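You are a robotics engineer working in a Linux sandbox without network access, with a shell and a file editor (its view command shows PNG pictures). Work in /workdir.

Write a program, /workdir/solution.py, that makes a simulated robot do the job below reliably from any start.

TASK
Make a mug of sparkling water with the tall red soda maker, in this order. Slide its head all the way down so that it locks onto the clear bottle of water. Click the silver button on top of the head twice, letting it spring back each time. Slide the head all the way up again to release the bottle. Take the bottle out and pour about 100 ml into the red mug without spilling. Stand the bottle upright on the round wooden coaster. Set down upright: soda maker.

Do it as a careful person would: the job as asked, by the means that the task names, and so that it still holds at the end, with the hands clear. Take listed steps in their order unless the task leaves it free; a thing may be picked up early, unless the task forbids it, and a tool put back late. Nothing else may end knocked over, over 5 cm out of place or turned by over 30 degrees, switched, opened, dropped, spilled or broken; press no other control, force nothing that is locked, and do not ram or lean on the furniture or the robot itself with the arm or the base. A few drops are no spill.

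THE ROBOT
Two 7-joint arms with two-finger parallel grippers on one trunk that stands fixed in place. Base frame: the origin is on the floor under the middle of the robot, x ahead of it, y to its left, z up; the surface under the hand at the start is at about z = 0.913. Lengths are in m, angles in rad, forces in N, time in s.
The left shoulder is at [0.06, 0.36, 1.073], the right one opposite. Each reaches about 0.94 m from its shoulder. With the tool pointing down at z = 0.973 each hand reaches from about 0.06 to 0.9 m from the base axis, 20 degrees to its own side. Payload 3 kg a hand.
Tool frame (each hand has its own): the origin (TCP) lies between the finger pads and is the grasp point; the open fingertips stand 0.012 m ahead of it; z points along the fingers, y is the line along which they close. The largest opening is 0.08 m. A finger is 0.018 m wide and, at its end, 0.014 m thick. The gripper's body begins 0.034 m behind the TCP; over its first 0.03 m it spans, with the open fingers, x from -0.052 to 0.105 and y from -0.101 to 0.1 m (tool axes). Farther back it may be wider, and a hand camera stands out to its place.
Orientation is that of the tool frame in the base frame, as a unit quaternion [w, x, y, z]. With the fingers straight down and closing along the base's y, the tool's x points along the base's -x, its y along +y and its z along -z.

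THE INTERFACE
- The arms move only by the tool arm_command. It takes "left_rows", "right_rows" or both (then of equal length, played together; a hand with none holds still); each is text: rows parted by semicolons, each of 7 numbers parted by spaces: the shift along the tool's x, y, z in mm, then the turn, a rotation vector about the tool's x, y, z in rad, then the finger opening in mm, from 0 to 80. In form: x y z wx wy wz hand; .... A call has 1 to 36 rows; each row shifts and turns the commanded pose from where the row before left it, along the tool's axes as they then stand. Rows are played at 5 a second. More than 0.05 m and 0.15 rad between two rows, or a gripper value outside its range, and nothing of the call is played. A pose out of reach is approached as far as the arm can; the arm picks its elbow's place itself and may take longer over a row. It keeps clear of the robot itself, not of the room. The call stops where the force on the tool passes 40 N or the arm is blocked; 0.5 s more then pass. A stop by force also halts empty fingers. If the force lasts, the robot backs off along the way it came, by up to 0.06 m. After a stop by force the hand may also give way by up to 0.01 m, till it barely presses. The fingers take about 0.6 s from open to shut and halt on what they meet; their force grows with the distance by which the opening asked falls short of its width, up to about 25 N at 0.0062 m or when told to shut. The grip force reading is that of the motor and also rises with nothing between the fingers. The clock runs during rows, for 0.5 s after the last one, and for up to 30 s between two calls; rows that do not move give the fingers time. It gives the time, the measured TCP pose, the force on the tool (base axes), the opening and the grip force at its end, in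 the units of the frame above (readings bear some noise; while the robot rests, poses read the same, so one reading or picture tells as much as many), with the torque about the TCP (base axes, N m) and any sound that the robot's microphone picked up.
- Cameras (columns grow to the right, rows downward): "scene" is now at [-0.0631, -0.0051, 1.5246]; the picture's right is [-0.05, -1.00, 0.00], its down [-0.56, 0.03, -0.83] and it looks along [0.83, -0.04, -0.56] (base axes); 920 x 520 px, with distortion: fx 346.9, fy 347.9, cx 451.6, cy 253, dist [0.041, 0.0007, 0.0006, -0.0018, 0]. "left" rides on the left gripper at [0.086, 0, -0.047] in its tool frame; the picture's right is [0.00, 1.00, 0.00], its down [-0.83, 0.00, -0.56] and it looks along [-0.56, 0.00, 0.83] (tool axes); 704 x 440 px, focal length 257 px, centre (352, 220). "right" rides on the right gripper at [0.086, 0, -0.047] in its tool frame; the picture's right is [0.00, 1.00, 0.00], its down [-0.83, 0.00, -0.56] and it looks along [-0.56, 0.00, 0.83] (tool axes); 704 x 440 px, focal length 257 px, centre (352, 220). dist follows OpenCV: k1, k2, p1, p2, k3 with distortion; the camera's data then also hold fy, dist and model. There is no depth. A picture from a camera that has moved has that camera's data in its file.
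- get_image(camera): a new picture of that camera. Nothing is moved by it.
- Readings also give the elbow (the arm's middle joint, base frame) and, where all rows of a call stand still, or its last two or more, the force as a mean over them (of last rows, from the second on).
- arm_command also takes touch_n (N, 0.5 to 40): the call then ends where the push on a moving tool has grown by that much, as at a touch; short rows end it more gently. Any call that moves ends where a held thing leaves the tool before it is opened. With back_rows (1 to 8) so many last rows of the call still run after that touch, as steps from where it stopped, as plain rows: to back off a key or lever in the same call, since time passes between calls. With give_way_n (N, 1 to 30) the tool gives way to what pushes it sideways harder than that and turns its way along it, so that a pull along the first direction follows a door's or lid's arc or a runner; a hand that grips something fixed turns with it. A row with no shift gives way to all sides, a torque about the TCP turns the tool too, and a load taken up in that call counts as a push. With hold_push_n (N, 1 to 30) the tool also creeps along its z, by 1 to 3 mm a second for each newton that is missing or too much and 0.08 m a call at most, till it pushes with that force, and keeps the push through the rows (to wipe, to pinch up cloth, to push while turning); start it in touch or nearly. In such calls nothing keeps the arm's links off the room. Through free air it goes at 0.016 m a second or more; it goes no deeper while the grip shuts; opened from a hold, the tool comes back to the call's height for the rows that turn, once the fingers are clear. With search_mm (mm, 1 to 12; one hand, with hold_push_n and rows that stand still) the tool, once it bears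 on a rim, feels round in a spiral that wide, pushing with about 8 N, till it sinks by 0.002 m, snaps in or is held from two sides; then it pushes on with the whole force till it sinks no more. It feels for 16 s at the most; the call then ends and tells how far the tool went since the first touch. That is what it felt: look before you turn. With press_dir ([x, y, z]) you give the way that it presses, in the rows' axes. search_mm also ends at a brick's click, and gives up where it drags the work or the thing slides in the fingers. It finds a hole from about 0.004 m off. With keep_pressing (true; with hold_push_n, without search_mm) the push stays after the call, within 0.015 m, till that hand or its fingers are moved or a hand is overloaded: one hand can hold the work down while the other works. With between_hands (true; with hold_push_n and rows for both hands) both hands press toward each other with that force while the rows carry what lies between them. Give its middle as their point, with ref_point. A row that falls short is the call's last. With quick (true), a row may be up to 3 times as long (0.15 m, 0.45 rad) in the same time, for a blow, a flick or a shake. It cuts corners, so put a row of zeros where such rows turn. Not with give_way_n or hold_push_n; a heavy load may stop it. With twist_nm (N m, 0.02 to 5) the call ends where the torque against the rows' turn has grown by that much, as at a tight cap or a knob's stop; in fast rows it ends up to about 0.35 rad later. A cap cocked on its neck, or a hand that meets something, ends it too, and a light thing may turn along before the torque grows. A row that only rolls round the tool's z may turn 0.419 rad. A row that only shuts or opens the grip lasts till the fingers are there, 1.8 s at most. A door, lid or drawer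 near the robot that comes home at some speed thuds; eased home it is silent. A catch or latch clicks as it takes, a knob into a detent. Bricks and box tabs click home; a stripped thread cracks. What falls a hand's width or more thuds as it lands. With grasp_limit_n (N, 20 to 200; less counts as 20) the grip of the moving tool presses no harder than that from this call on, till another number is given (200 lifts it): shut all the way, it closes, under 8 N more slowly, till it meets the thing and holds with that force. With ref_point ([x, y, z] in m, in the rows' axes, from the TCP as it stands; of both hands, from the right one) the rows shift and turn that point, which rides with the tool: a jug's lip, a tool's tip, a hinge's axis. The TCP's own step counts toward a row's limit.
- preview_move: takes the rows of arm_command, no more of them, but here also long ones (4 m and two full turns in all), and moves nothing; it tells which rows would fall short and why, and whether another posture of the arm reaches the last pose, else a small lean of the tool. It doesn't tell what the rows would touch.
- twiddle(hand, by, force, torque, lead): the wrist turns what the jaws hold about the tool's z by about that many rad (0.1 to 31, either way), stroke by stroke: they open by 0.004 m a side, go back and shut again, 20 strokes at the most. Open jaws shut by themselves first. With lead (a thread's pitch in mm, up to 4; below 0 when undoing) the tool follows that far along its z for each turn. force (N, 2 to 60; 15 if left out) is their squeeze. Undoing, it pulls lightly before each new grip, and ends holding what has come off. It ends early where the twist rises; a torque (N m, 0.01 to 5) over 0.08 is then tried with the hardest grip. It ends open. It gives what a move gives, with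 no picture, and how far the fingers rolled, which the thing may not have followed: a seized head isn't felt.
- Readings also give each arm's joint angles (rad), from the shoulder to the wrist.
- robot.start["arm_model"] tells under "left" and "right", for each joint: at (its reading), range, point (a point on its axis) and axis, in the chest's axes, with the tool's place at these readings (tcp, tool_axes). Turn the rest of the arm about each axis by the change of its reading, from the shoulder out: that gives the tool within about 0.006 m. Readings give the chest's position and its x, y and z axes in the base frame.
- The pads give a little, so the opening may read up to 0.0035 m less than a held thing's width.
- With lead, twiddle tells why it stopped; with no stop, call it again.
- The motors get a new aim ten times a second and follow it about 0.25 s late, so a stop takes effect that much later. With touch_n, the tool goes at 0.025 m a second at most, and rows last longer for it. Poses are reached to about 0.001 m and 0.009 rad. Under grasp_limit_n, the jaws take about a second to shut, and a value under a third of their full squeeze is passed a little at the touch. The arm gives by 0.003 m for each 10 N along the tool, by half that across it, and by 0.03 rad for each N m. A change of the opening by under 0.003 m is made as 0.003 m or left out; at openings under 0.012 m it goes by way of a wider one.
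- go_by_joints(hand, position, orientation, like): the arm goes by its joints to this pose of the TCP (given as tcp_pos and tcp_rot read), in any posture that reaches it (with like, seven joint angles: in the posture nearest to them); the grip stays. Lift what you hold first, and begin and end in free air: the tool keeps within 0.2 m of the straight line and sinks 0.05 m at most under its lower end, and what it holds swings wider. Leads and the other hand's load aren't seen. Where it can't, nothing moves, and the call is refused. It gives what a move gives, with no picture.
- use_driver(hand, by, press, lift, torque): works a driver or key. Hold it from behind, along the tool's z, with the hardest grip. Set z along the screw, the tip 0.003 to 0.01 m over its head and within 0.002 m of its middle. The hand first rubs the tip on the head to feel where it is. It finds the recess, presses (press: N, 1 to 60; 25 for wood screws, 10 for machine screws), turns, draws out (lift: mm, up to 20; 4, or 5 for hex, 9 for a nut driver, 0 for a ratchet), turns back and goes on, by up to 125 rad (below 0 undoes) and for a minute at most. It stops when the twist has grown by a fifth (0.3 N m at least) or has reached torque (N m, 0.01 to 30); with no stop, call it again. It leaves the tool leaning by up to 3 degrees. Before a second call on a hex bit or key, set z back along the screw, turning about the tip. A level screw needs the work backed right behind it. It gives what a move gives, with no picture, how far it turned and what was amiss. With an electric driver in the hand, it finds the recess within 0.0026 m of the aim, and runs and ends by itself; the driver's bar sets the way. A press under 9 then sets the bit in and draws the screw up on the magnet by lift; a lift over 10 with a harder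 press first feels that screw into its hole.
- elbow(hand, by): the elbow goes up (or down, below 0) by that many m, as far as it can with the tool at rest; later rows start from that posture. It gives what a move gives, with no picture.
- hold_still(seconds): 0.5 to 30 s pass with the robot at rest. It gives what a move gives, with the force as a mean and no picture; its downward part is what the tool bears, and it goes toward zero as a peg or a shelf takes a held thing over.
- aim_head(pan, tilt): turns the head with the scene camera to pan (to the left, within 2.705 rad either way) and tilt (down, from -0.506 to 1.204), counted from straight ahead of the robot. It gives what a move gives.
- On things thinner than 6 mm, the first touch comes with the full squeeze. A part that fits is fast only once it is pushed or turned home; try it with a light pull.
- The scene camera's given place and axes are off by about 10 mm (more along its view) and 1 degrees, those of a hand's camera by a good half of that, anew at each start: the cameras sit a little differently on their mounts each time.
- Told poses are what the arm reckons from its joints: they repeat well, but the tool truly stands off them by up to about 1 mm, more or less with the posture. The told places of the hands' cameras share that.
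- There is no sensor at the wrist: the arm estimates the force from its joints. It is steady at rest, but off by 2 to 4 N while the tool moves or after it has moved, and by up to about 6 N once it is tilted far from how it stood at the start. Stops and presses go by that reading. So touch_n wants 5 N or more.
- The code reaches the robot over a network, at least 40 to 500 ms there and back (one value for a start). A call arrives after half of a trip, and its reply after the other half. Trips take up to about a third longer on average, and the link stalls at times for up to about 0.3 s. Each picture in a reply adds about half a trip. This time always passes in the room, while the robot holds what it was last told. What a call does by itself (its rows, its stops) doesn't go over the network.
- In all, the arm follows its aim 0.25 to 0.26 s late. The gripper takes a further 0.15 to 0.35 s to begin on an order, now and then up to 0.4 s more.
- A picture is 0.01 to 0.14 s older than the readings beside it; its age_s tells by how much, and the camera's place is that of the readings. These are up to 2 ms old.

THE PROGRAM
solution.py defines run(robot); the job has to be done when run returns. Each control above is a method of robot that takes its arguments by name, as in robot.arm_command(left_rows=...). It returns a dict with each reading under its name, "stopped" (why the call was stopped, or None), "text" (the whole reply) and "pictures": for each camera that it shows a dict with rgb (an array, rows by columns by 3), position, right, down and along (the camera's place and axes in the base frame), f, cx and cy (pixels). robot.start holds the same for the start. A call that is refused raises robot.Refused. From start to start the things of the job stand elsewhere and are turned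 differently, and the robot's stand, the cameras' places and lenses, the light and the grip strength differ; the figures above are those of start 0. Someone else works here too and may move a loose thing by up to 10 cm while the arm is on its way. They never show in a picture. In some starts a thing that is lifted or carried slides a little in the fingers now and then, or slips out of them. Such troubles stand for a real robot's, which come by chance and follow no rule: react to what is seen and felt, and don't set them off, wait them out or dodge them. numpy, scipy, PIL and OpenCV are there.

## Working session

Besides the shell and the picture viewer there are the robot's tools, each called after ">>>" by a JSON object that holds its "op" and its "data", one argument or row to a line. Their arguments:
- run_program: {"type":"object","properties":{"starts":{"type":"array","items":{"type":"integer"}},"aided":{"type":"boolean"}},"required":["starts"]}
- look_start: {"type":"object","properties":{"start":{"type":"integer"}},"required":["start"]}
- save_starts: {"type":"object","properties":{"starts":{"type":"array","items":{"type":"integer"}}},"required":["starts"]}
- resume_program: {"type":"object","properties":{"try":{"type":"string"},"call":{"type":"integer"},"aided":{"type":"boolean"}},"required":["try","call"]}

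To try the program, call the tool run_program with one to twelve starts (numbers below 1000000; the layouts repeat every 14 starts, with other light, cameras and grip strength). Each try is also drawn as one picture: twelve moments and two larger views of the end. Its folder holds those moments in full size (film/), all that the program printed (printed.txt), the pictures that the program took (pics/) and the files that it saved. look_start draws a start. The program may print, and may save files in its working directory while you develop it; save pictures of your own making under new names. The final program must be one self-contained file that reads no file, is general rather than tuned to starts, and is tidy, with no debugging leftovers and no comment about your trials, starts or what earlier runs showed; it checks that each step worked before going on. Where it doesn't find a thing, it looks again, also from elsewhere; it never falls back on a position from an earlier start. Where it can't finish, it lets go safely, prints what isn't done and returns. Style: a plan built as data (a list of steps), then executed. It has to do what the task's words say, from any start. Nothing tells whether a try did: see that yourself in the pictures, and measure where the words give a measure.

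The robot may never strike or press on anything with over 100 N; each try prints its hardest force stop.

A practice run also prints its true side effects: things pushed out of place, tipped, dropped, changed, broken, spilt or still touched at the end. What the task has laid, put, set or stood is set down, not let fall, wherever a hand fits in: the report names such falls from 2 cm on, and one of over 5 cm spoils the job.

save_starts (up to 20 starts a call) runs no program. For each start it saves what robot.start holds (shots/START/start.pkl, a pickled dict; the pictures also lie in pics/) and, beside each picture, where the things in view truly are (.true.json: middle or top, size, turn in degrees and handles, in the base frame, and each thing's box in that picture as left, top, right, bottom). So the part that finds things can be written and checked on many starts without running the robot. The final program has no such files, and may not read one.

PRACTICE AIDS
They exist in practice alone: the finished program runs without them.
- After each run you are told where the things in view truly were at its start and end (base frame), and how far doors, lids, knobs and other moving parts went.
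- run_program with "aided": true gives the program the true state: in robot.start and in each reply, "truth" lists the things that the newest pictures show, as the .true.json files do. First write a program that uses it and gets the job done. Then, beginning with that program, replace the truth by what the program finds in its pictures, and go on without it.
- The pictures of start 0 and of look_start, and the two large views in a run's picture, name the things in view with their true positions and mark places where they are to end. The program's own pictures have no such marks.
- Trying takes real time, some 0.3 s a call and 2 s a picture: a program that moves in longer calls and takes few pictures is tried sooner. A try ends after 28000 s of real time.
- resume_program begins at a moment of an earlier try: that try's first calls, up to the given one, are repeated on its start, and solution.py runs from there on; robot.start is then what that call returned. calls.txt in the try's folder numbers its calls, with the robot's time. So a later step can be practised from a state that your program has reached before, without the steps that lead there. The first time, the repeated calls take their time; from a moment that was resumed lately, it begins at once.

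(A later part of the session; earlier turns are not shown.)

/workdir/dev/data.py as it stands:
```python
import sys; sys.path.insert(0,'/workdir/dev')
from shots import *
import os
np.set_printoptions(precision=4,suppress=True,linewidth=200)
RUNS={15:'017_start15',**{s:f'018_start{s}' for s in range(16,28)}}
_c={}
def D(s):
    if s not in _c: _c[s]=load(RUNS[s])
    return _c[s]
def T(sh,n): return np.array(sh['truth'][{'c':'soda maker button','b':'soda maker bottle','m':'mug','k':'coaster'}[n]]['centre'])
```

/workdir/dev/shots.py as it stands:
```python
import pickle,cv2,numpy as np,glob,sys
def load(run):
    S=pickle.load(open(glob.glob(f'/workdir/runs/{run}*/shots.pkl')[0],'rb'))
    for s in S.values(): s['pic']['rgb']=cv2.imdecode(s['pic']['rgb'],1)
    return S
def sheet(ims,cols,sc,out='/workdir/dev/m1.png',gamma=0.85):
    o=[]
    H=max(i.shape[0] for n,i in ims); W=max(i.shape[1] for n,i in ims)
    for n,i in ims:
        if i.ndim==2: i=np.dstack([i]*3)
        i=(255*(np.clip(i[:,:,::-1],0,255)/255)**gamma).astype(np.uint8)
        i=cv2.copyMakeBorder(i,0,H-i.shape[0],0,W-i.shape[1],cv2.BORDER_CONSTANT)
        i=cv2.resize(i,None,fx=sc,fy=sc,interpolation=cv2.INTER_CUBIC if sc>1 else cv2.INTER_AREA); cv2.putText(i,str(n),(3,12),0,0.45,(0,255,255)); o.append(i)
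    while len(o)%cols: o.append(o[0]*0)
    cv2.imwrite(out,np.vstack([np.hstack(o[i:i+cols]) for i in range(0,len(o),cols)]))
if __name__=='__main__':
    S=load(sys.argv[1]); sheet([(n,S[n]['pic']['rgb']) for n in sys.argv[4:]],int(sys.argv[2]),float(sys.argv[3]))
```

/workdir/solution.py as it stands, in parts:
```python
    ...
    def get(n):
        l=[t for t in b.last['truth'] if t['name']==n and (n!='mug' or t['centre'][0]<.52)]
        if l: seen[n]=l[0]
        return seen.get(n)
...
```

View /workdir/dev/m1.png

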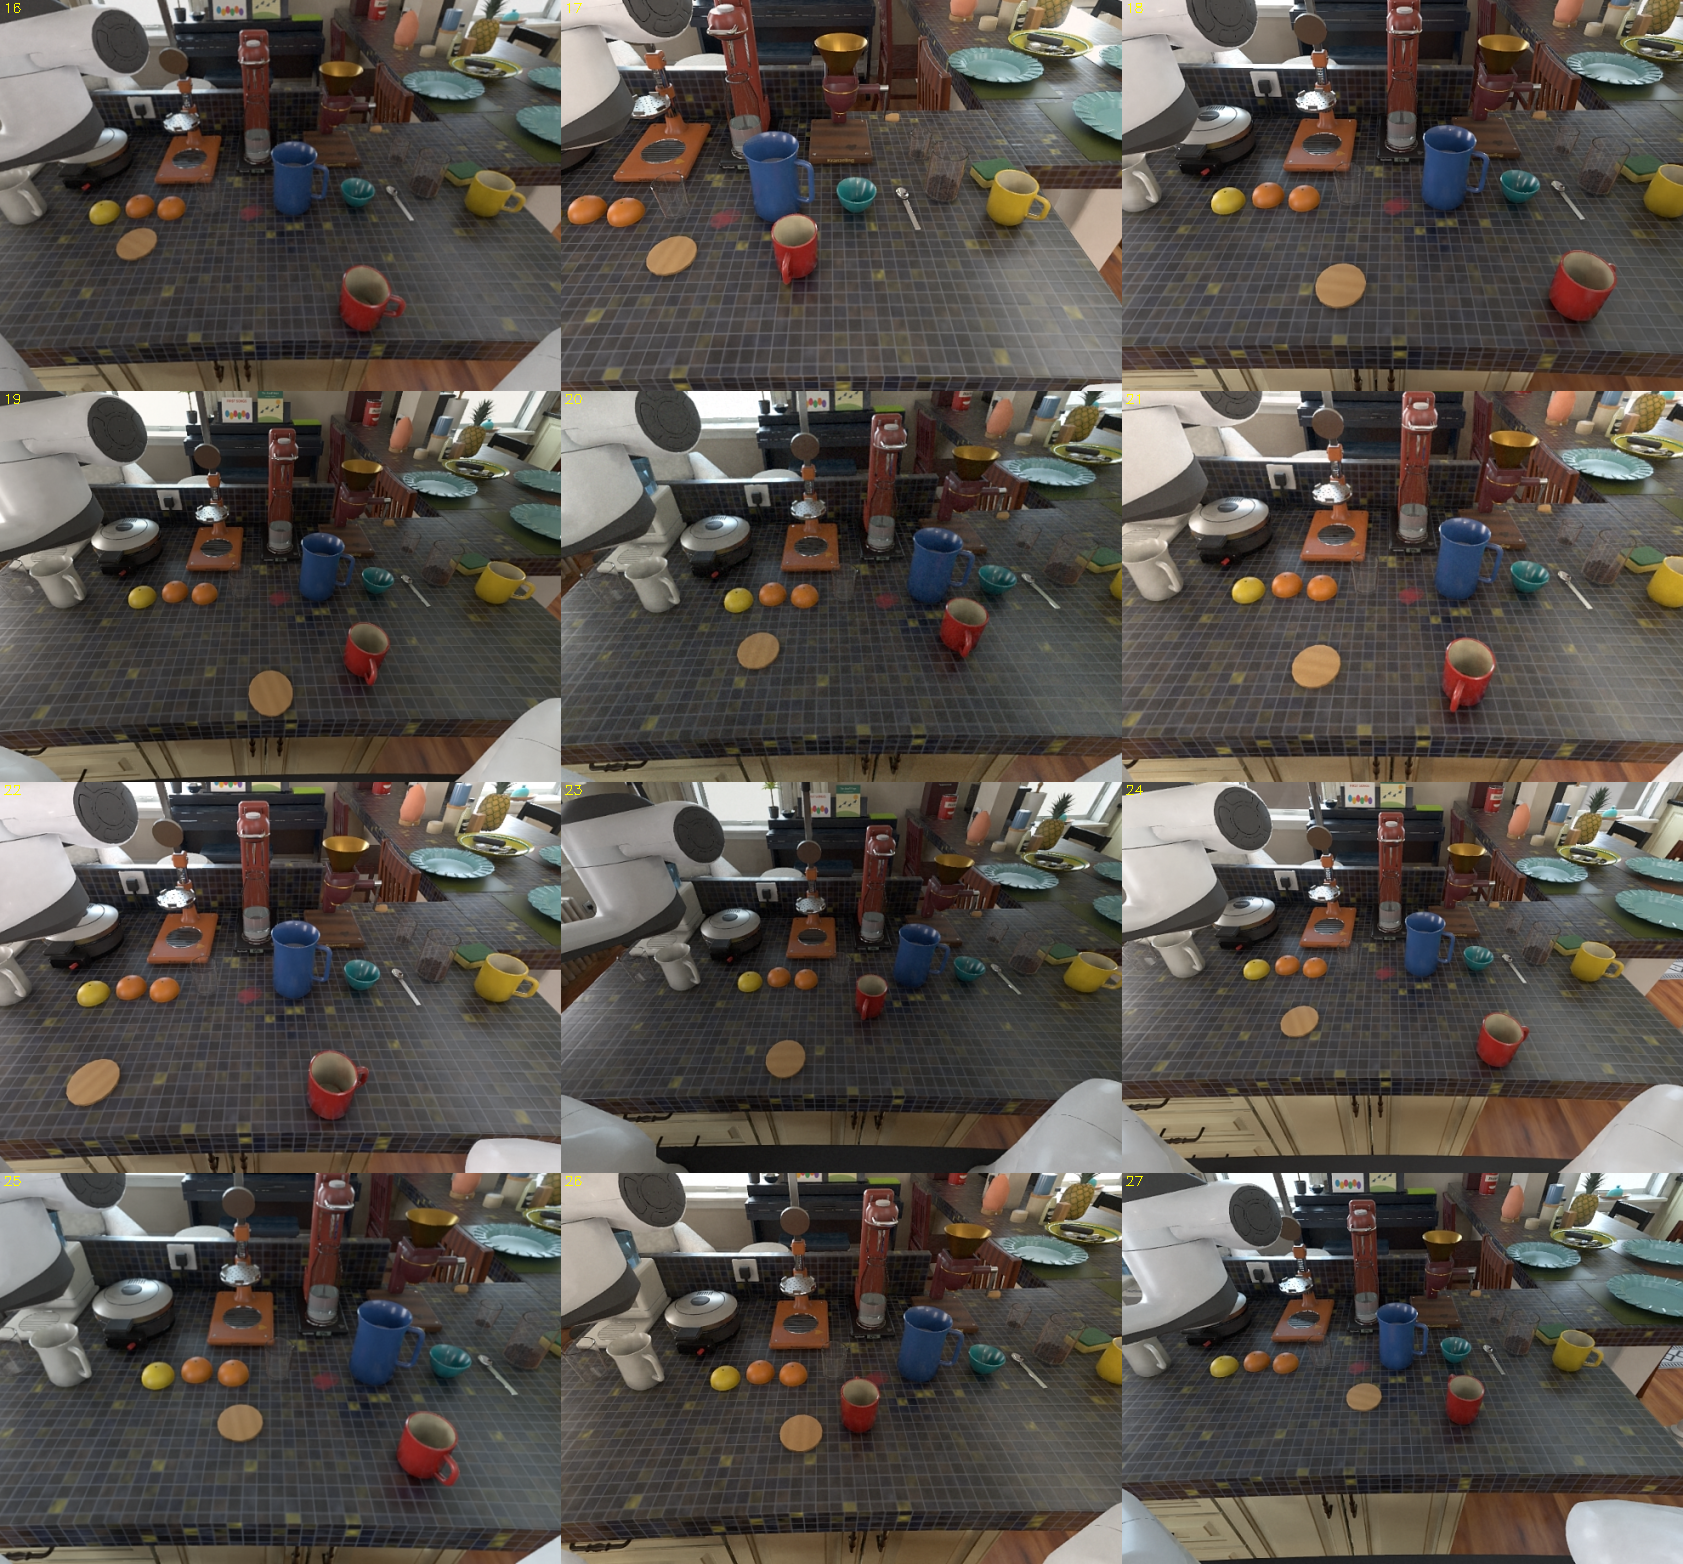

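```bash
cd /workdir; python -c "
import sys; sys.path.insert(0,'dev')
from data import *
S=D(16);S2=D(21)
sheet([('open',S['v1']['pic']['rgb'][280:440,60:360]),('closed',S['v3']['pic']['rgb'][280:440,200:500]),('open21',S2['b100']['pic']['rgb'][280:440,60:360]),('closed21',S2['v4']['pic']['rgb'][280:440,200:500]),('btn',S['v2']['pic']['rgb'][130:290,250:550]),('btn',S['v3']['pic']['rgb'][130:290,250:550])],2,3)
"
```

```text
(no output)
```

View /workdir/dev/m1.png

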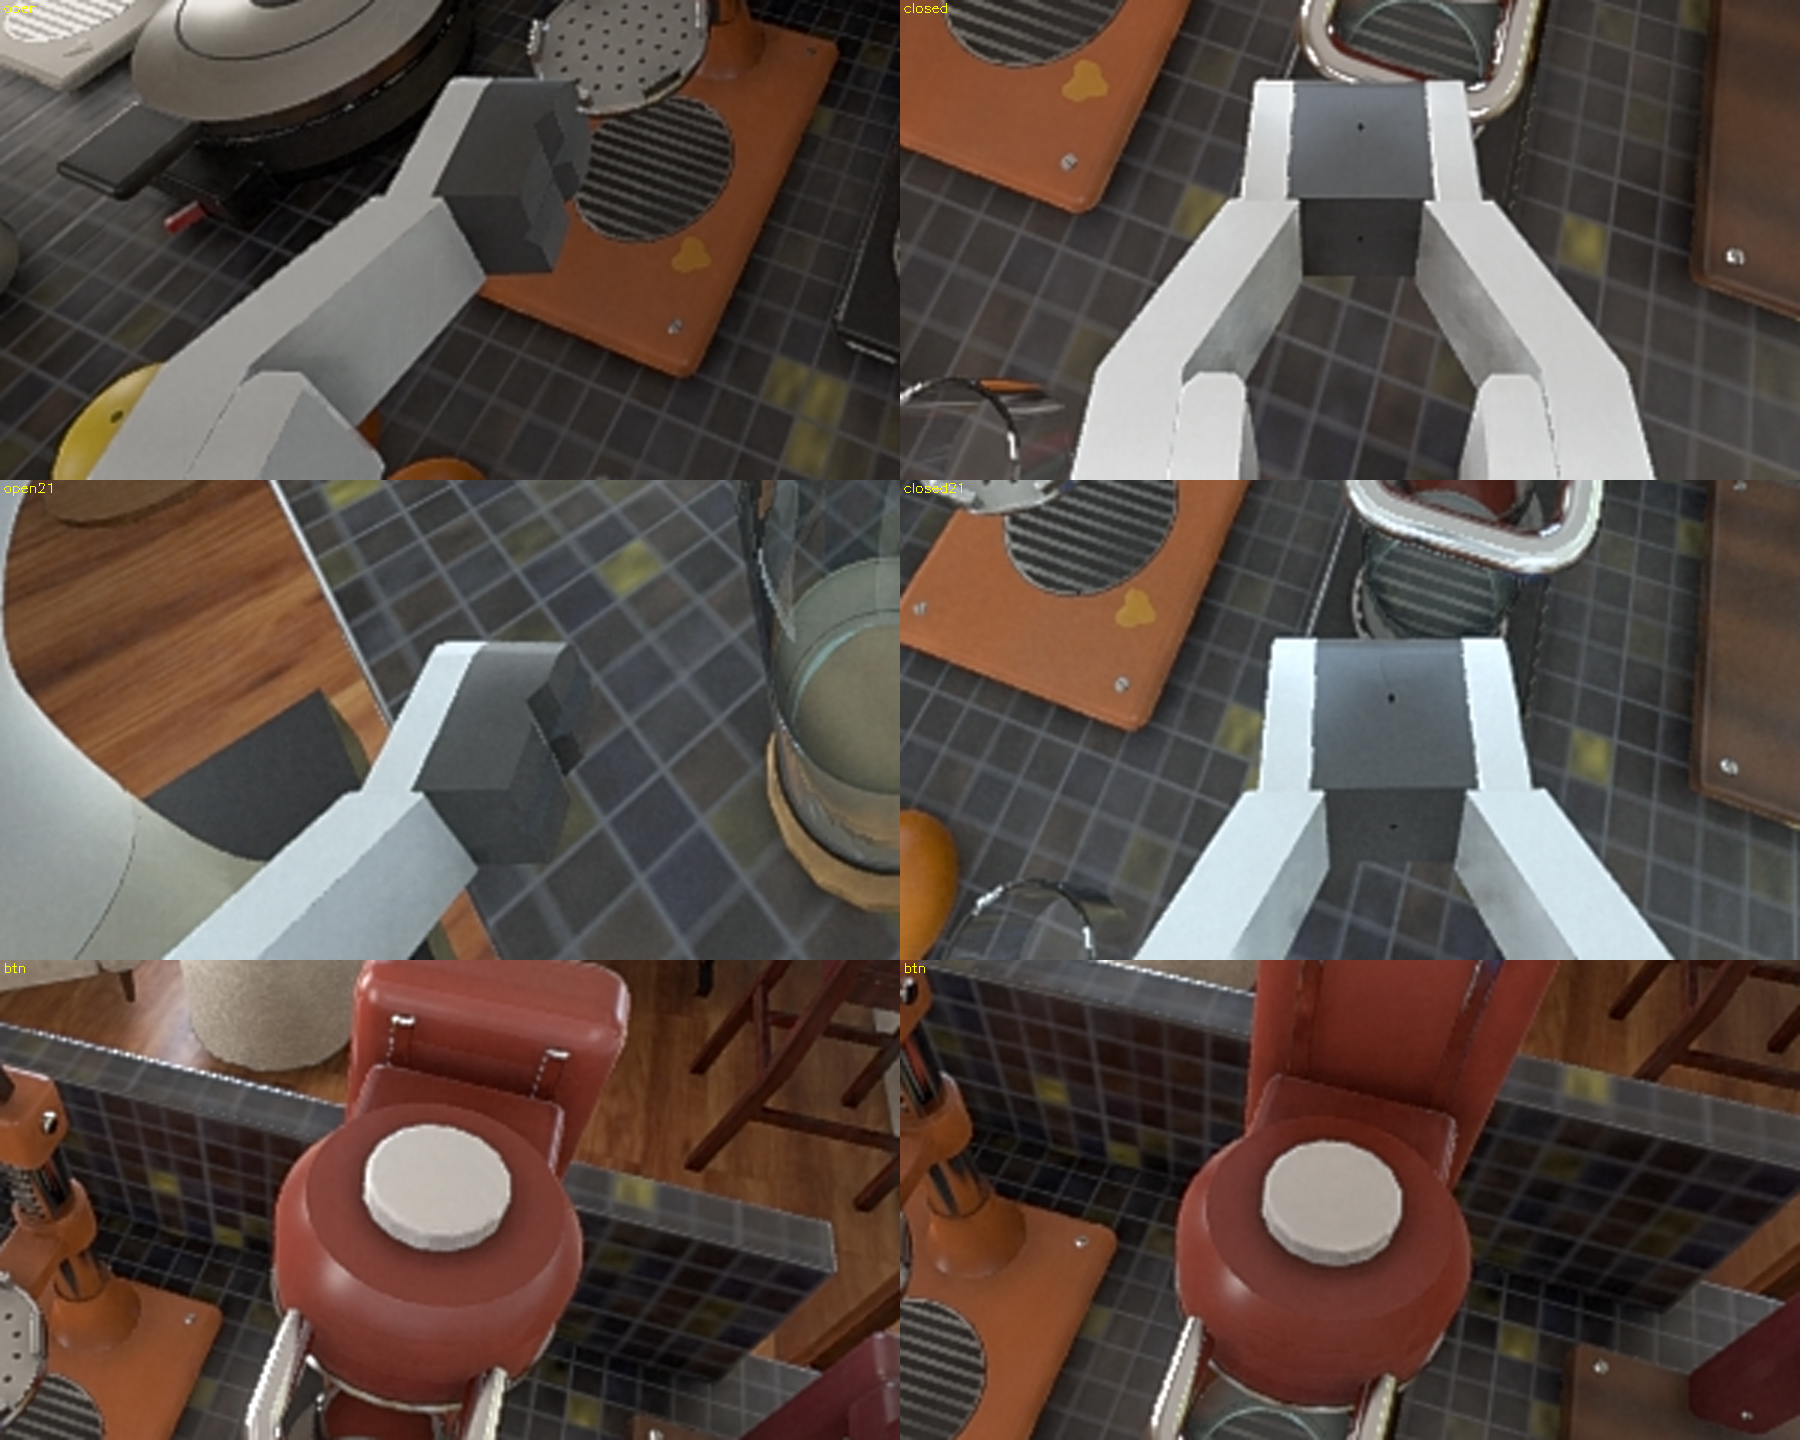

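```bash
cd /workdir; cat > dev/see.py <<'EOF'
import cv2
import numpy as np
from scipy.optimize import least_squares
from scipy.spatial.transform import Rotation

X, Y, UP = np.eye(3)

def turn(vector):
    return Rotation.from_rotvec(vector).as_matrix()

class View:
    """A picture together with the camera that took it."""
    def __init__(self, picture, error=np.zeros(6)):
        axes = np.column_stack([picture[k] for k in ('right', 'down', 'along')])
        self.origin = np.array(picture['position']) + axes @ error[:3]
        self.axes = axes @ turn(error[3:])
        self.focal = np.array([picture['f'], picture.get('fy', picture['f'])])
        self.centre = np.array([picture['cx'], picture['cy']]) - 0.5
        self.dist = picture.get('dist', np.zeros(5))
        self.rgb = picture['rgb'].astype(np.float32)

    def project(self, points):
        local = (points - self.origin) @ self.axes
        depth = np.maximum(local[..., 2], 1e-3)
        x, y = local[..., 0] / depth, local[..., 1] / depth
        k1, k2, p1, p2, k3 = self.dist
        r2 = np.minimum(x * x + y * y, 4.0)
        gain = 1 + r2 * (k1 + r2 * (k2 + r2 * k3))
        bent = np.stack([x * gain + 2 * p1 * x * y + p2 * (r2 + 2 * x * x),
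                         y * gain + p1 * (r2 + 2 * y * y) + 2 * p2 * x * y], -1)
        return bent * self.focal + self.centre

def sample(field, pixels, outside=0.0):
    flat = np.clip(pixels, -9, 9999).reshape(-1, pixels.shape[-2], 2).astype(np.float32)
    values = np.concatenate([cv2.remap(field, flat[i:i + 30000], None, cv2.INTER_LINEAR, borderValue=outside)
                             for i in range(0, len(flat), 30000)])
    return values.reshape(pixels.shape[:-1] + field.shape[2:])

def circle(radius, count=48, z=0.0):
    angle = np.linspace(0, 2 * np.pi, count, endpoint=False)
    return np.stack([radius * np.cos(angle), radius * np.sin(angle), np.full(count, z)], -1)

def strokes(path, closed=True):
    return np.stack([path, np.roll(path, -1, 0)], 1)[:None if closed else -1]

def find_edges(view, field, outline, reach):
    """where the field falls most steeply across each stroke, from its left to its right in the picture"""
    ends = view.project(outline)
    middle, along = view.project(outline.mean(1)), ends[:, 1] - ends[:, 0]
    along /= np.linalg.norm(along, axis=1, keepdims=True) + 1e-9
    normal = np.stack([-along[:, 1], along[:, 0]], -1)
    shifts = np.arange(-reach - 1.0, reach + 1.1, 0.5)
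    lines = middle[:, None] + shifts[:, None] * normal[:, None]
    profile = np.mean([sample(field, lines + side * along[:, None], np.nan) for side in (-1, 0, 1)], 0)
    fall = np.nan_to_num(profile[:, :-3] - profile[:, 3:])
    rows, best = np.arange(len(fall)), fall[:, 1:-1].argmax(1) + 1
    before, peak, after = (fall[rows, best + k] for k in (-1, 0, 1))
    fine = np.clip(0.5 * (after - before) / np.maximum(2 * peak - before - after, 1e-6), -0.5, 0.5)
    shift = shifts[best] + 0.75 + 0.5 * fine
    return middle + shift[:, None] * normal, normal, peak
EOF
cat > dev/cal1.py <<'EOF'
from data import *
from see import *
S=D(16)
for n in ['v2','v3']: print(S[n]['truth']['soda maker button'])
print(S['t72']['truth']['mug']); print(S['k2']['truth']['coaster']); print(S['held']['truth']['soda maker bottle'])
for s in RUNS:
    sh=D(s)['v2']; p,R=sh['pose']; pc=sh['pic']
    print(s,R.T@(np.array(pc['position'])-p),R.T@np.array(pc['along']),pc['f'],pc['cx'],pc['cy'],pc['rgb'].shape,pc.get('dist'),D(s)['scene']['pic']['f'])
EOF
cd dev; python cal1.py
```

```text
{'name': 'soda maker button', 'centre': [0.78, 0.03, 1.297], 'handles': [[0.78, 0.03, 1.301]], 'moves': 'slides', 'axis': [0.0, 0.0, -1.0], 'now': -0.0, 'shut_open': [0.0, 0.004]}
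{'name': 'soda maker button', 'centre': [0.78, 0.03, 1.214], 'handles': [[0.78, 0.03, 1.218]], 'moves': 'slides', 'axis': [0.0, 0.0, -1.0], 'now': -0.0, 'shut_open': [0.0, 0.004]}
{'name': 'mug', 'centre': [0.246, -0.196, 0.961], 'size': [0.117, 0.084, 0.095], 'yaw': -107.0, 'tilt': 0, 'foot_top_z': [0.913, 1.008]}
{'name': 'coaster', 'centre': [0.433, 0.327, 0.916], 'size': [0.096, 0.096, 0.006], 'yaw': -115.0, 'tilt': 0, 'foot_top_z': [0.913, 0.919]}
{'name': 'soda maker bottle', 'centre': [0.78, 0.029, 1.043], 'size': [0.084, 0.08, 0.22], 'yaw': -90.0, 'tilt': 0, 'foot_top_z': [0.933, 1.153]}
15 [ 0.0837  0.0014 -0.0467] [-0.5602 -0.0015  0.8283] 256.8 352.0 220.0 (440, 704, 3) None 434.8
16 [ 0.0864  0.0005 -0.0477] [-0.5619  0.0016  0.8272] 256.8 352.0 220.0 (440, 704, 3) None 362.1
17 [ 0.0857  0.0006 -0.047 ] [-0.5626 -0.0014  0.8268] 256.8 352.0 220.0 (440, 704, 3) None 437.6
18 [ 0.0861  0.0005 -0.0479] [-0.5616 -0.0004  0.8274] 256.8 352.0 220.0 (440, 704, 3) None 426.2
19 [ 0.0859 -0.0002 -0.0459] [-0.5607 -0.0007  0.8279] 256.8 352.0 220.0 (440, 704, 3) None 324.5
20 [ 0.0862 -0.0002 -0.0474] [-0.5631 -0.0002  0.8264] 256.8 352.0 220.0 (440, 704, 3) None 351.2
21 [ 0.0869  0.0005 -0.0474] [-0.5608  0.0001  0.8279] 256.8 352.0 220.0 (440, 704, 3) None 388.1
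22 [ 0.0859 -0.0001 -0.0475] [-0.5598 -0.0014  0.8286] 256.8 352.0 220.0 (440, 704, 3) None 374.6
23 [ 0.0864 -0.0009 -0.0465] [-0.5637 -0.0026  0.826 ] 256.8 352.0 220.0 (440, 704, 3) None 310.2
24 [ 0.0861  0.0003 -0.0479] [-0.5624 -0.0018  0.8268] 256.8 352.0 220.0 (440, 704, 3) None 325.2
25 [ 0.0864  0.0003 -0.0473] [-0.5625 -0.0016  0.8268] 256.8 352.0 220.0 (440, 704, 3) None 418.6
26 [ 0.0868 -0.0001 -0.0468] [-0.564  -0.0025  0.8258] 256.8 352.0 220.0 (440, 704, 3) None 366.6
27 [ 0.086   0.0006 -0.0473] [-0.5601 -0.0012  0.8284] 256.8 352.0 220.0 (440, 704, 3) None 349.6
```

```bash
cd /workdir; cat > dev/cal1.py <<'EOF'
from data import *
from see import *
import pickle
def btn_outline(view,c,r=.018,h=.004):
    ring=circle(r,40)+c
    near=((ring-c)@(view.origin-c)*1>0)
    d=view.origin-c; d[2]=0; d/=np.linalg.norm(d)
    ring[(ring-c)@d>0,2]-=h
    o=strokes(ring); ok=np.abs(o[:,0,2]-o[:,1,2])<1e-6
    return o,ok
def items(s,G,mugoff):
    S=D(s); out=[]
    for n in ['v1','v2','v3','v4']:
        c=np.array(S[n]['truth']['soda maker button']['handles'][0]); out.append((n,'b',c))
    for n in ['t60','t72','p75']:
        c=T(S[n],'m'); c[2]=1.008; out.append((n,'m',c+np.r_[mugoff,0]))
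    return out
def field(view,k):
    r,g,b=view.rgb.transpose(2,0,1)
    return {'b':g*1.6-r,'m':g*1.3-r}[k].copy()
def outline(view,k,c,G):
    if k=='b': return btn_outline(view,c,G[0],G[1])
    o=strokes(circle(G[2],60)+c); return o,np.ones(len(o),bool)
def solve(s,G):
    S=D(s); x=np.zeros(8)
    for reach in [30,16,8,4,2.5]:
        obs=[]
        for n,k,c in items(s,G,x[6:]):
            v=View(S[n]['pic'],x[:6]); o,ok=outline(v,k,c,G)
            tgt,nr,pk=find_edges(v,field(v,k),o,reach); obs.append((v,tgt,nr,ok&(pk>4)))
        def res(x,G=G,split=False):
            r=[]
            for (n,k,c),(v0,tgt,nr,ok) in zip(items(s,G,x[6:]),obs):
                v=View({**S[n]['pic'],'rgb':np.zeros((1,1,3))},x[:6]); o,_=outline(v0,k,c,G)
                r.append(((v.project(o.mean(1))-tgt)*nr).sum(1)[ok])
            if split: return r
            return np.concatenate(r+[x[:3]/.01,x[3:6]/.01,x[6:]/.002])
        x=least_squares(res,x,loss='cauchy',f_scale=max(.7,reach/4),x_scale=.01).x
    return x,res
if __name__=='__main__':
    G=np.array([.018,.004,.038]); out={}
    for it in range(2):
        R={s:solve(s,G) for s in RUNS}
        def allres(y): return np.concatenate([R[s][1](y[3+8*i:11+8*i],y[:3]) for i,s in enumerate(RUNS)])
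        y=least_squares(allres,np.r_[G,np.concatenate([R[s][0] for s in RUNS])],loss='cauchy',f_scale=.7,x_scale=.01,max_nfev=8).x
        G=y[:3]; print(G)
    for i,s in enumerate(RUNS):
        x=y[3+8*i:11+8*i]; out[s]=x[:6]
        print(s,np.round(x[:3]*1000,1),np.round(np.degrees(x[3:6]),2),np.round(x[6:]*1000,1),[round(float(np.median(np.abs(r))),2) for r in R[s][1](x,G,True)])
    pickle.dump(out,open('mount1.pkl','wb'))
EOF
cd dev; time python cal1.py
```

```text
[0.0178 0.0066 0.038 ]
[0.0179 0.0066 0.038 ]
15 [ 2.4 -0.2  3.9] [ 0.09 -0.22 -0.47] [-7.  12.6] [0.18, 0.54, 0.16, 0.24, 0.21, 0.16, 0.18]
16 [-1.8 -2.1 -5.7] [-0.3   0.6  -0.74] [ 6.8 15.4] [0.2, 0.26, 0.31, 0.37, 0.15, 0.18, 0.18]
17 [-8.7 -1.2  3.5] [ 0.29 -0.2   0.29] [16.7 -2.7] [0.32, 0.1, 0.15, 0.14, 0.21, 0.2, 0.13]
18 [-2.6  2.7  8. ] [0.3  0.56 0.15] [-5.5 13.6] [0.15, 0.15, 0.2, 0.17, 0.28, 0.46, 0.2]
19 [-0.6  4.1 -9.9] [0.27 0.06 0.51] [17.1  1.4] [0.29, 0.4, 0.29, 0.27, 0.25, 0.49, 0.25]
20 [-0.3  5.7  4.3] [0.34 0.08 0.2 ] [19.1 -3.6] [0.14, 0.2, 0.44, 0.29, 0.19, 0.16, 0.38]
21 [-4.2 -8.4  3.7] [-0.17 -0.11  0.59] [16.3 -8.6] [0.28, 0.18, 0.2, 0.32, 0.17, 0.25, 0.15]
22 [-3.9  3.2  7.3] [-0.31  0.22  0.27] [-3.2 14.7] [0.29, 0.21, 0.14, 0.15, 0.33, 0.29, 0.2]
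23 [ -1.8   4.2 -11.1] [ 0.49  0.15 -0.11] [13.9 -6.1] [0.14, 0.11, 0.32, 0.25, 0.14, 0.2, 0.22]
24 [ 2.3  1.4 -2.2] [-0.22 -0.28  0.46] [-3.1 15.2] [0.27, 0.19, 0.16, 0.25, 0.23, 0.19, 0.24]
25 [-0.7  0.4 -1.9] [-0.22  0.13 -0.11] [15.7  6.1] [0.16, 0.13, 0.23, 0.13, 0.23, 0.31, 0.2]
26 [-0.6  7.6 -3.2] [0.07 0.1  0.76] [-18.2   0. ] [0.1, 0.12, 0.14, 0.12, 0.18, 0.29, 0.19]
27 [-3.4  0.2  1.4] [-0.14 -0.07 -0.61] [-14.4  -5.5] [0.24, 0.11, 0.24, 0.24, 0.22, 0.17, 0.18]
real	0m43.005s
user	0m40.934s
sys	0m2.618s
```

```bash
cd /workdir/dev; cat > cal2.py <<'EOF'
from data import *
from see import *
import pickle
M=pickle.load(open('mount1.pkl','rb'))
def toolpic(pic): return {**pic,'position':[.0863,0,-.0473],'right':[0,1,0],'along':[-.5623,0,.8269],'down':[-.8269,0,-.5623]}
if __name__=='__main__':
  v=View(toolpic(D(16)['v1']['pic']),M[16])
  for c,o in [((331.7,308.3),(224,306.7)),((329.3,345.7),(205,345)),((318.3,307.3),(210,306.7)),((313.7,346),(188.3,345)),((308.3,347.7),(182.3,346.7)),((264.3,405),(112.3,403.3)),((257.3,440),(88,440)),((332.7,347.7),(207.7,346.7)),((334.3,371.7),(221.7,371.7)),((334,374.3),(221.7,374)),((315,406),(189,405))]:
    r=least_squares(lambda p:np.r_[v.project(p)+.5-c,v.project(p-[0,.04,0])+.5-o],[0,0,0],x_scale=.01); print(r.x*1000,r.fun)
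EOF
python cal2.py
```

```text
[ 9.7388 -7.9301  9.5875] [ 0.0028 -0.3022 -0.0028  0.3009]
[10.4616 -7.7348 -5.3707] [-0.001   0.129   0.001  -0.1283]
[ 10.2059 -12.8811   9.4038] [-0.0019  0.2025  0.0019 -0.2016]
[ 10.9934 -12.6937  -5.7601] [ 0.0001 -0.0178 -0.0001  0.0177]
[ 10.8803 -14.3632  -6.2687] [ 0.0002 -0.02   -0.0002  0.0199]
[ 11.7949 -23.736  -22.327 ] [ 0.0024 -0.4503 -0.0024  0.4475]
[ 12.7735 -23.076  -30.0482] [-0.0012  0.3237  0.0012 -0.3215]
[10.4525 -6.5986 -5.9694] [ 0.0002 -0.0234 -0.0002  0.0232]
[-5.5655 -6.4429 -5.9977] [-0.0025  0.3739  0.0025 -0.3722]
[-6.5447 -6.551  -6.3744] [-0.0014  0.2169  0.0014 -0.2159]
[ -4.3693 -11.9795 -16.8142] [ 0.0009 -0.1706 -0.0009  0.1697]
```

```bash
cd /workdir/dev; cat > cal3.py <<'EOF'
from cal2 import *
import cal1
# left finger, white on the left of each stroke in the picture
L0=np.array([[[10.3,-7.8,-4.5],[9.8,-7.9,7.5]],
 [[10.2,-12.8,7.5],[10.9,-12.7,-4.8]],
 [[10.9,-14.8,-7.2],[11.7,-23.2,-21.4]],
 [[11.9,-23.6,-23.2],[12.7,-23.1,-29]],
 [[-4.5,-6.5,-6],[9.3,-6.6,-6]],
 [[-4.6,-11.5,-15.8],[-6.3,-7.1,-7.4]],
 [[9.8,-8.6,9.5],[10.2,-12.1,9.4]]])/1000
def fingers(L,gap,n=6):
    out=[]
    for a,b in L:
        k=max(2,int(round(np.linalg.norm(L0[len(out)][1]-L0[len(out)][0])/.002)))
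        out.append(strokes(np.linspace(a,b,k+1),False))
    left=np.concatenate(out)-[0,gap/2,0]
    return np.concatenate([left,left[:,::-1]*[1,-1,1]])
def white(v): return np.sqrt(v.rgb.min(2))
names=['neutral','v1','v2','v3','v4','b100','carry','k1']
if __name__=='__main__':
  L=L0.copy(); G=np.array([.0179,.0066,.038])
  R={s:cal1.solve(s,G) for s in RUNS}; Xs={s:R[s][0] for s in RUNS}
  blank=lambda p:{**p,'rgb':np.zeros((1,1,3))}
  for reach in [6,3,2]:
    obs={}
    for s in RUNS:
        for n in names:
            if n not in D(s): continue
            sh=D(s)[n]; v=View(toolpic(sh['pic']),Xs[s][:6]); t,nr,pk=find_edges(v,white(v),fingers(L,sh['gap']),reach)
            obs[s,n]=(toolpic(blank(sh['pic'])),sh['gap'],t,nr,pk>.6)
    def fres(L,s,x):
        return np.concatenate([((View(p,x[:6]).project(fingers(L,g).mean(1))-t)*nr).sum(1)[ok] for (s2,n),(p,g,t,nr,ok) in obs.items() if s2==s])
    for it in range(1):
        def allres(y): 
            L=y[:L0.size].reshape(L0.shape); xs=y[L0.size:].reshape(-1,8)
            return np.concatenate([fres(L,s,x)*.7 for s,x in zip(RUNS,xs)]+[R[s][1](x)*.3 for s,x in zip(RUNS,xs)]+[(L-L0).ravel()/.002])
        y0=np.r_[L.ravel(),np.concatenate([Xs[s] for s in RUNS])]
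        n1=[len(fres(L,s,Xs[s])) for s in RUNS]; n2=[len(R[s][1](Xs[s])) for s in RUNS]
        sp=np.zeros((sum(n1)+sum(n2)+L0.size,len(y0)),bool); o=0
        for i,k in enumerate(n1): sp[o:o+k,:L0.size]=1; sp[o:o+k,L0.size+8*i:L0.size+8*i+8]=1; o+=k
        for i,k in enumerate(n2): sp[o:o+k,L0.size+8*i:L0.size+8*i+8]=1; o+=k
        sp[o:,:L0.size]=np.eye(L0.size)
        from scipy.optimize._numdiff import approx_derivative,group_columns
        from scipy.sparse import csr_matrix
        spm=csr_matrix(sp); gr=group_columns(spm)
        jac=lambda y:approx_derivative(allres,y,abs_step=1e-6,method='2-point',sparsity=(spm,gr)).toarray()
        y=least_squares(allres,y0,jac=jac,loss='cauchy',f_scale=.25*reach/2,x_scale=.01,max_nfev=10).x
        L=y[:L0.size].reshape(L0.shape); Xs=dict(zip(RUNS,y[L0.size:].reshape(-1,8)))
    print(reach,np.round(L*1000,2).tolist())
  for s in RUNS:
    x=Xs[s]; print(s,np.round(x[:3]*1000,1),np.round(np.degrees(x[3:6]),2),np.round(x[6:]*1000,1),np.median(np.abs(fres(L,s,x))).round(2),[round(float(np.median(np.abs(r))),2) for r in R[s][1](x,G,True)])
  pickle.dump((L,Xs),open('mount2.pkl','wb'))
EOF
time python cal3.py
```

```text
6 [[[11.43, -7.96, -4.44], [11.27, -8.04, 7.57]], [[11.18, -13.07, 7.58], [11.33, -13.09, -4.75]], [[11.56, -14.76, -7.23], [12.78, -22.93, -21.53]], [[12.65, -23.67, -23.09], [13.04, -23.48, -28.97]], [[-4.51, -6.68, -6.54], [9.29, -6.7, -6.53]], [[-6.1, -11.78, -15.97], [-6.49, -7.28, -7.35]], [[9.96, -8.6, 9.99], [10.24, -12.11, 9.78]]]
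3 [[[11.55, -7.95, -4.49], [11.42, -8.02, 7.51]], [[11.36, -13.05, 7.49], [11.35, -13.12, -4.83]], [[11.61, -14.89, -7.33], [12.87, -23.09, -21.71]], [[12.91, -23.6, -23.13], [12.97, -23.58, -28.99]], [[-4.54, -6.68, -6.45], [9.33, -6.68, -6.45]], [[-6.78, -11.95, -15.72], [-6.11, -7.17, -7.35]], [[9.91, -8.65, 10.15], [9.79, -12.2, 10.27]]]
2 [[[11.47, -7.95, -4.5], [11.37, -8.0, 7.51]], [[11.3, -13.04, 7.52], [11.25, -13.12, -4.76]], [[11.51, -14.87, -7.2], [12.77, -23.02, -21.53]], [[12.86, -23.59, -23.21], [12.85, -23.61, -29.03]], [[-4.49, -6.67, -6.39], [9.35, -6.67, -6.4]], [[-6.88, -11.92, -15.6], [-6.22, -7.2, -7.33]], [[9.83, -8.59, 10.21], [9.5, -12.09, 10.5]]]
15 [1.9 1.1 2.5] [ 0.39 -0.1  -0.33] [-8.  13.6] 0.24 [0.49, 0.85, 0.23, 0.19, 0.31, 0.2, 0.5]
16 [-1.8 -2.4 -6.3] [-0.33  0.57 -0.61] [ 6.4 15.6] 0.18 [0.21, 0.25, 0.31, 0.35, 0.18, 0.24, 0.37]
17 [-8.  -0.1  3. ] [ 0.48 -0.26  0.23] [15.9 -3. ] 0.26 [0.3, 0.45, 0.51, 0.4, 0.36, 0.29, 0.41]
18 [-2.3  3.7  7.3] [0.54 0.49 0.28] [-5.9 14.3] 0.18 [0.29, 0.25, 0.36, 0.23, 0.33, 0.46, 0.25]
19 [-1.4  2.3 -8.4] [-0.21  0.15 -0.1 ] [18.6 -0.3] 0.34 [0.37, 1.28, 0.6, 0.83, 0.52, 0.46, 0.22]
20 [-0.   4.8  2.6] [0.15 0.25 0.07] [17.  -4.5] 0.21 [0.26, 0.39, 0.93, 0.62, 0.13, 0.25, 0.48]
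21 [-3.  -7.9  3.1] [-0.14 -0.24  0.43] [15.4 -8.5] 0.19 [0.41, 0.7, 0.71, 0.73, 0.28, 0.3, 0.39]
22 [-3.4  4.2  7.3] [-0.09  0.25  0.31] [-3.8 15.3] 0.2 [0.63, 0.56, 0.55, 0.56, 0.5, 0.3, 0.35]
23 [-2.1  3.3 -8.7] [ 0.35  0.12 -0.21] [16.2 -6.2] 0.17 [0.11, 0.29, 0.36, 0.23, 0.26, 0.32, 0.41]
24 [ 1.9  1.8 -2.6] [-0.07 -0.25  0.64] [-3.1 15.8] 0.24 [0.3, 0.16, 0.23, 0.24, 0.19, 0.18, 0.35]
25 [-1.   0.2 -0.1] [-0.23  0.13 -0.03] [17.3  6.1] 0.17 [0.08, 0.21, 0.27, 0.33, 0.17, 0.36, 0.27]
26 [ 0.1  6.6 -1.4] [-0.15  0.01  0.83] [-17.2  -0.1] 0.25 [0.29, 0.57, 0.69, 0.61, 0.4, 0.43, 0.54]
27 [-3.9  0.2  0.8] [-0.01 -0.04 -0.26] [-14.5  -4.9] 0.34 [0.24, 0.42, 0.55, 0.12, 0.38, 0.21, 0.49]
real	1m46.718s
user	1m50.331s
sys	0m1.947s
```

```bash
cd /workdir/dev; cat >> see.py <<'EOF'

def scan(view, field, points, weights, places):
    """score of a pattern of weighted points at each of the places"""
    return sample(field, view.project(places[:, None] + points)) @ weights

def grid(*spans):
    return np.stack(np.meshgrid(*[np.arange(a, b + 1e-9, s) for a, b, s in spans], indexing='ij'), -1).reshape(-1, len(spans))

def fit(sights, guess, spread, reaches, least):
    """sights: list of (field, model) with model(x) -> (view, outline)"""
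    x = np.array(guess, float)
    for reach in reaches:
        edges = [find_edges(*model(x)[:1], field, model(x)[1], reach) for field, model in sights]
        def misfit(x):
            parts = []
            for (_, model), (found, normal, strength) in zip(sights, edges):
                view, outline = model(x)
                parts.append(((view.project(outline.mean(1)) - found) * normal).sum(1)[strength > least])
            return np.concatenate(parts + [(x - guess) / spread])
        x = least_squares(misfit, x, loss='cauchy', f_scale=max(0.5, reach / 4), x_scale=spread, max_nfev=12).x
    total = sum(len(e[2]) for e in edges)
    return x, (np.abs(misfit(x)[:-len(x)]) < 1.0).sum() / total
EOF
cat > cal4.py <<'EOF'
from cal3 import *
import copy,time
L,Xs=pickle.load(open('mount2.pkl','rb'))
def shifted(v,e):
    w=copy.copy(v); w.origin=v.origin+v.axes@e[:3]; w.axes=v.axes@turn(e[3:]); return w
def calibrate(shots,rot=.005):
    vs=[(View(toolpic(sh['pic'])),fingers(L,sh['gap'])) for sh in shots]
    cand=grid((-.018,.018,.0015),(-.018,.018,.0015),(-.024,.024,.002)); sc=0
    for v,o in vs:
        f=cv2.GaussianBlur(white(v),(0,0),1.0)
        uv=v.project(o); d=uv[:,1]-uv[:,0]; d/=np.linalg.norm(d,axis=1,keepdims=True); n=np.c_[-d[:,1],d[:,0]]
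        px=v.project(o.mean(1)-(cand@v.axes.T)[:,None])
        sc=sc+np.clip(np.nan_to_num(sample(f,px-3*n,np.nan)-sample(f,px+3*n,np.nan)),-2,3).sum(1)
    g=np.r_[cand[sc.argmax()],0,0,0]
    return fit([(white(v),lambda x,v=v,o=o:(shifted(v,x),o)) for v,o in vs],g,np.array([.01]*3+[rot]*3),[5,3,2],.6)
if __name__=='__main__':
  for rot in [1e-5,.002,.005]:
    E=[]; out={}
    for s in RUNS:
        S=D(s); t=time.time(); x,q=calibrate([S['v1'],S['v2']],rot); out[s]=x
        row=[]
        for n,k,c in cal1.items(s,None,Xs[s][6:]):
            if n in('v4','t60'): continue
            v=View(S[n]['pic'],x)
            y,qq=fit([(cal1.field(v,k),lambda y:(v,(lambda o:o[0][o[1]])(cal1.outline(v,k,c,[.0179,.0066,.038]))+y))],np.zeros(3),np.array([.01,.01,1e-5]),[10,5,2.5],4)
            row+=list(y[:2]*1000)
        E.append(row)
        if rot==.005: print(s,round(q,2),np.round((x-Xs[s][:6])[:3]*1000,1),np.round(np.degrees((x-Xs[s][:6])[3:]),2),np.round(row,1))
    print(rot,'mean',np.mean(E,0).round(1),'sd',np.std(E,0).round(1))
  pickle.dump(out,open('mount3.pkl','wb'))
EOF
time python cal4.py
```

```text
1e-05 mean [-0.4  0.2 -0.1  0.1 -0.   0.   0.3 -0.2  0.2 -0.2] sd [2.1 1.2 0.9 0.7 0.9 0.6 0.7 1.  0.5 0.6]
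0.002 mean [ 0.4 -0.3  0.1 -0.2  0.3 -0.3 -0.1 -0.2 -0.1 -0.1] sd [1.7 0.8 0.8 0.7 0.8 0.7 0.3 0.4 0.1 0.2]
15 0.95 [-0.1 -0.2  0. ] [-0.11  0.09 -0.01] [-0.2 -1.4 -1.1 -0.5 -0.2 -0.6 -0.4  0.2 -0.  -0. ]
16 0.99 [-0.   0.3 -0.3] [ 0.21 -0.   -0.01] [ 2.1  0.4  0.7 -0.2  0.9 -0.2 -0.  -0.3 -0.2 -0.2]
17 0.94 [-0.2 -0.2  0.1] [-0.17  0.08 -0.05] [-1.4 -0.8 -0.7 -0.7 -0.7 -0.8 -0.1 -0.1 -0.2 -0. ]
18 0.93 [-0.  -0.1  0. ] [-0.09  0.03 -0.01] [-0.1 -0.4 -0.2 -0.4 -0.5 -0.5 -0.3 -0.2 -0.1  0.2]
19 0.97 [ 0.   0.3 -0.3] [ 0.24 -0.06 -0.09] [ 1.2  1.1  1.3  1.8  1.   1.1  0.6 -0.8 -0.1 -0.3]
20 1.0 [-0.1  0.2 -0.2] [ 0.17  0.09 -0.01] [ 0.5 -1.   0.6 -0.7  1.  -1.2 -0.6 -0.4 -0.1 -0.2]
21 0.86 [-0.   0.  -0.1] [ 0.05  0.   -0.  ] [ 0.4 -1.1  0.  -0.8  0.2 -0.9  0.2 -0.3 -0.2  0. ]
22 0.95 [-0.1 -0.2  0.1] [-0.16  0.05 -0.01] [-1.  -1.7 -0.9 -0.6 -0.4 -0.8 -0.3  0.3 -0.1  0.1]
23 0.99 [-0.1 -0.4  0.2] [-0.25  0.06 -0.01] [-2.2  0.3 -0.4  0.  -0.7  0.2 -0.1  0.3  0.   0.1]
24 0.99 [-0.1  0.1 -0.1] [ 0.08  0.03 -0.05] [ 1.1  0.6  0.1  0.1  0.1  0.3 -0.2 -0.3 -0.  -0.1]
25 0.96 [-0.   0.1 -0.1] [ 0.07  0.02 -0.  ] [ 0.7  0.   0.3  0.1  0.6 -0.  -0.2  0.1  0.  -0.2]
26 0.99 [-0.1 -0.2  0. ] [-0.11  0.05  0.01] [-1.4 -0.7 -0.1 -0.9 -0.3 -0.9 -0.4  0.3 -0.2 -0.3]
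27 0.97 [-0.1  0.5 -0.5] [ 0.45  0.06 -0.07] [ 4.   0.4  1.7  0.4  1.9  0.5 -0.3 -0.9  0.1 -0.5]
0.005 mean [ 0.3 -0.3  0.1 -0.2  0.2 -0.3 -0.2 -0.2 -0.1 -0.1] sd [1.6 0.8 0.8 0.7 0.8 0.7 0.3 0.4 0.1 0.2]
real	0m36.673s
user	0m30.678s
sys	0m3.773s
```

```bash
cd /workdir; python -c "
import sys; sys.path.insert(0,'dev')
from data import *
sheet([(f'{s} {n}',D(s)[n]['pic']['rgb'][230:440,240:464]) for s in (19,23,26) for n in ['g40','held','high','carry','t60','q87','after','k2','open','b40']],5,1.6,gamma=.6)
"
```

```text
(no output)
```

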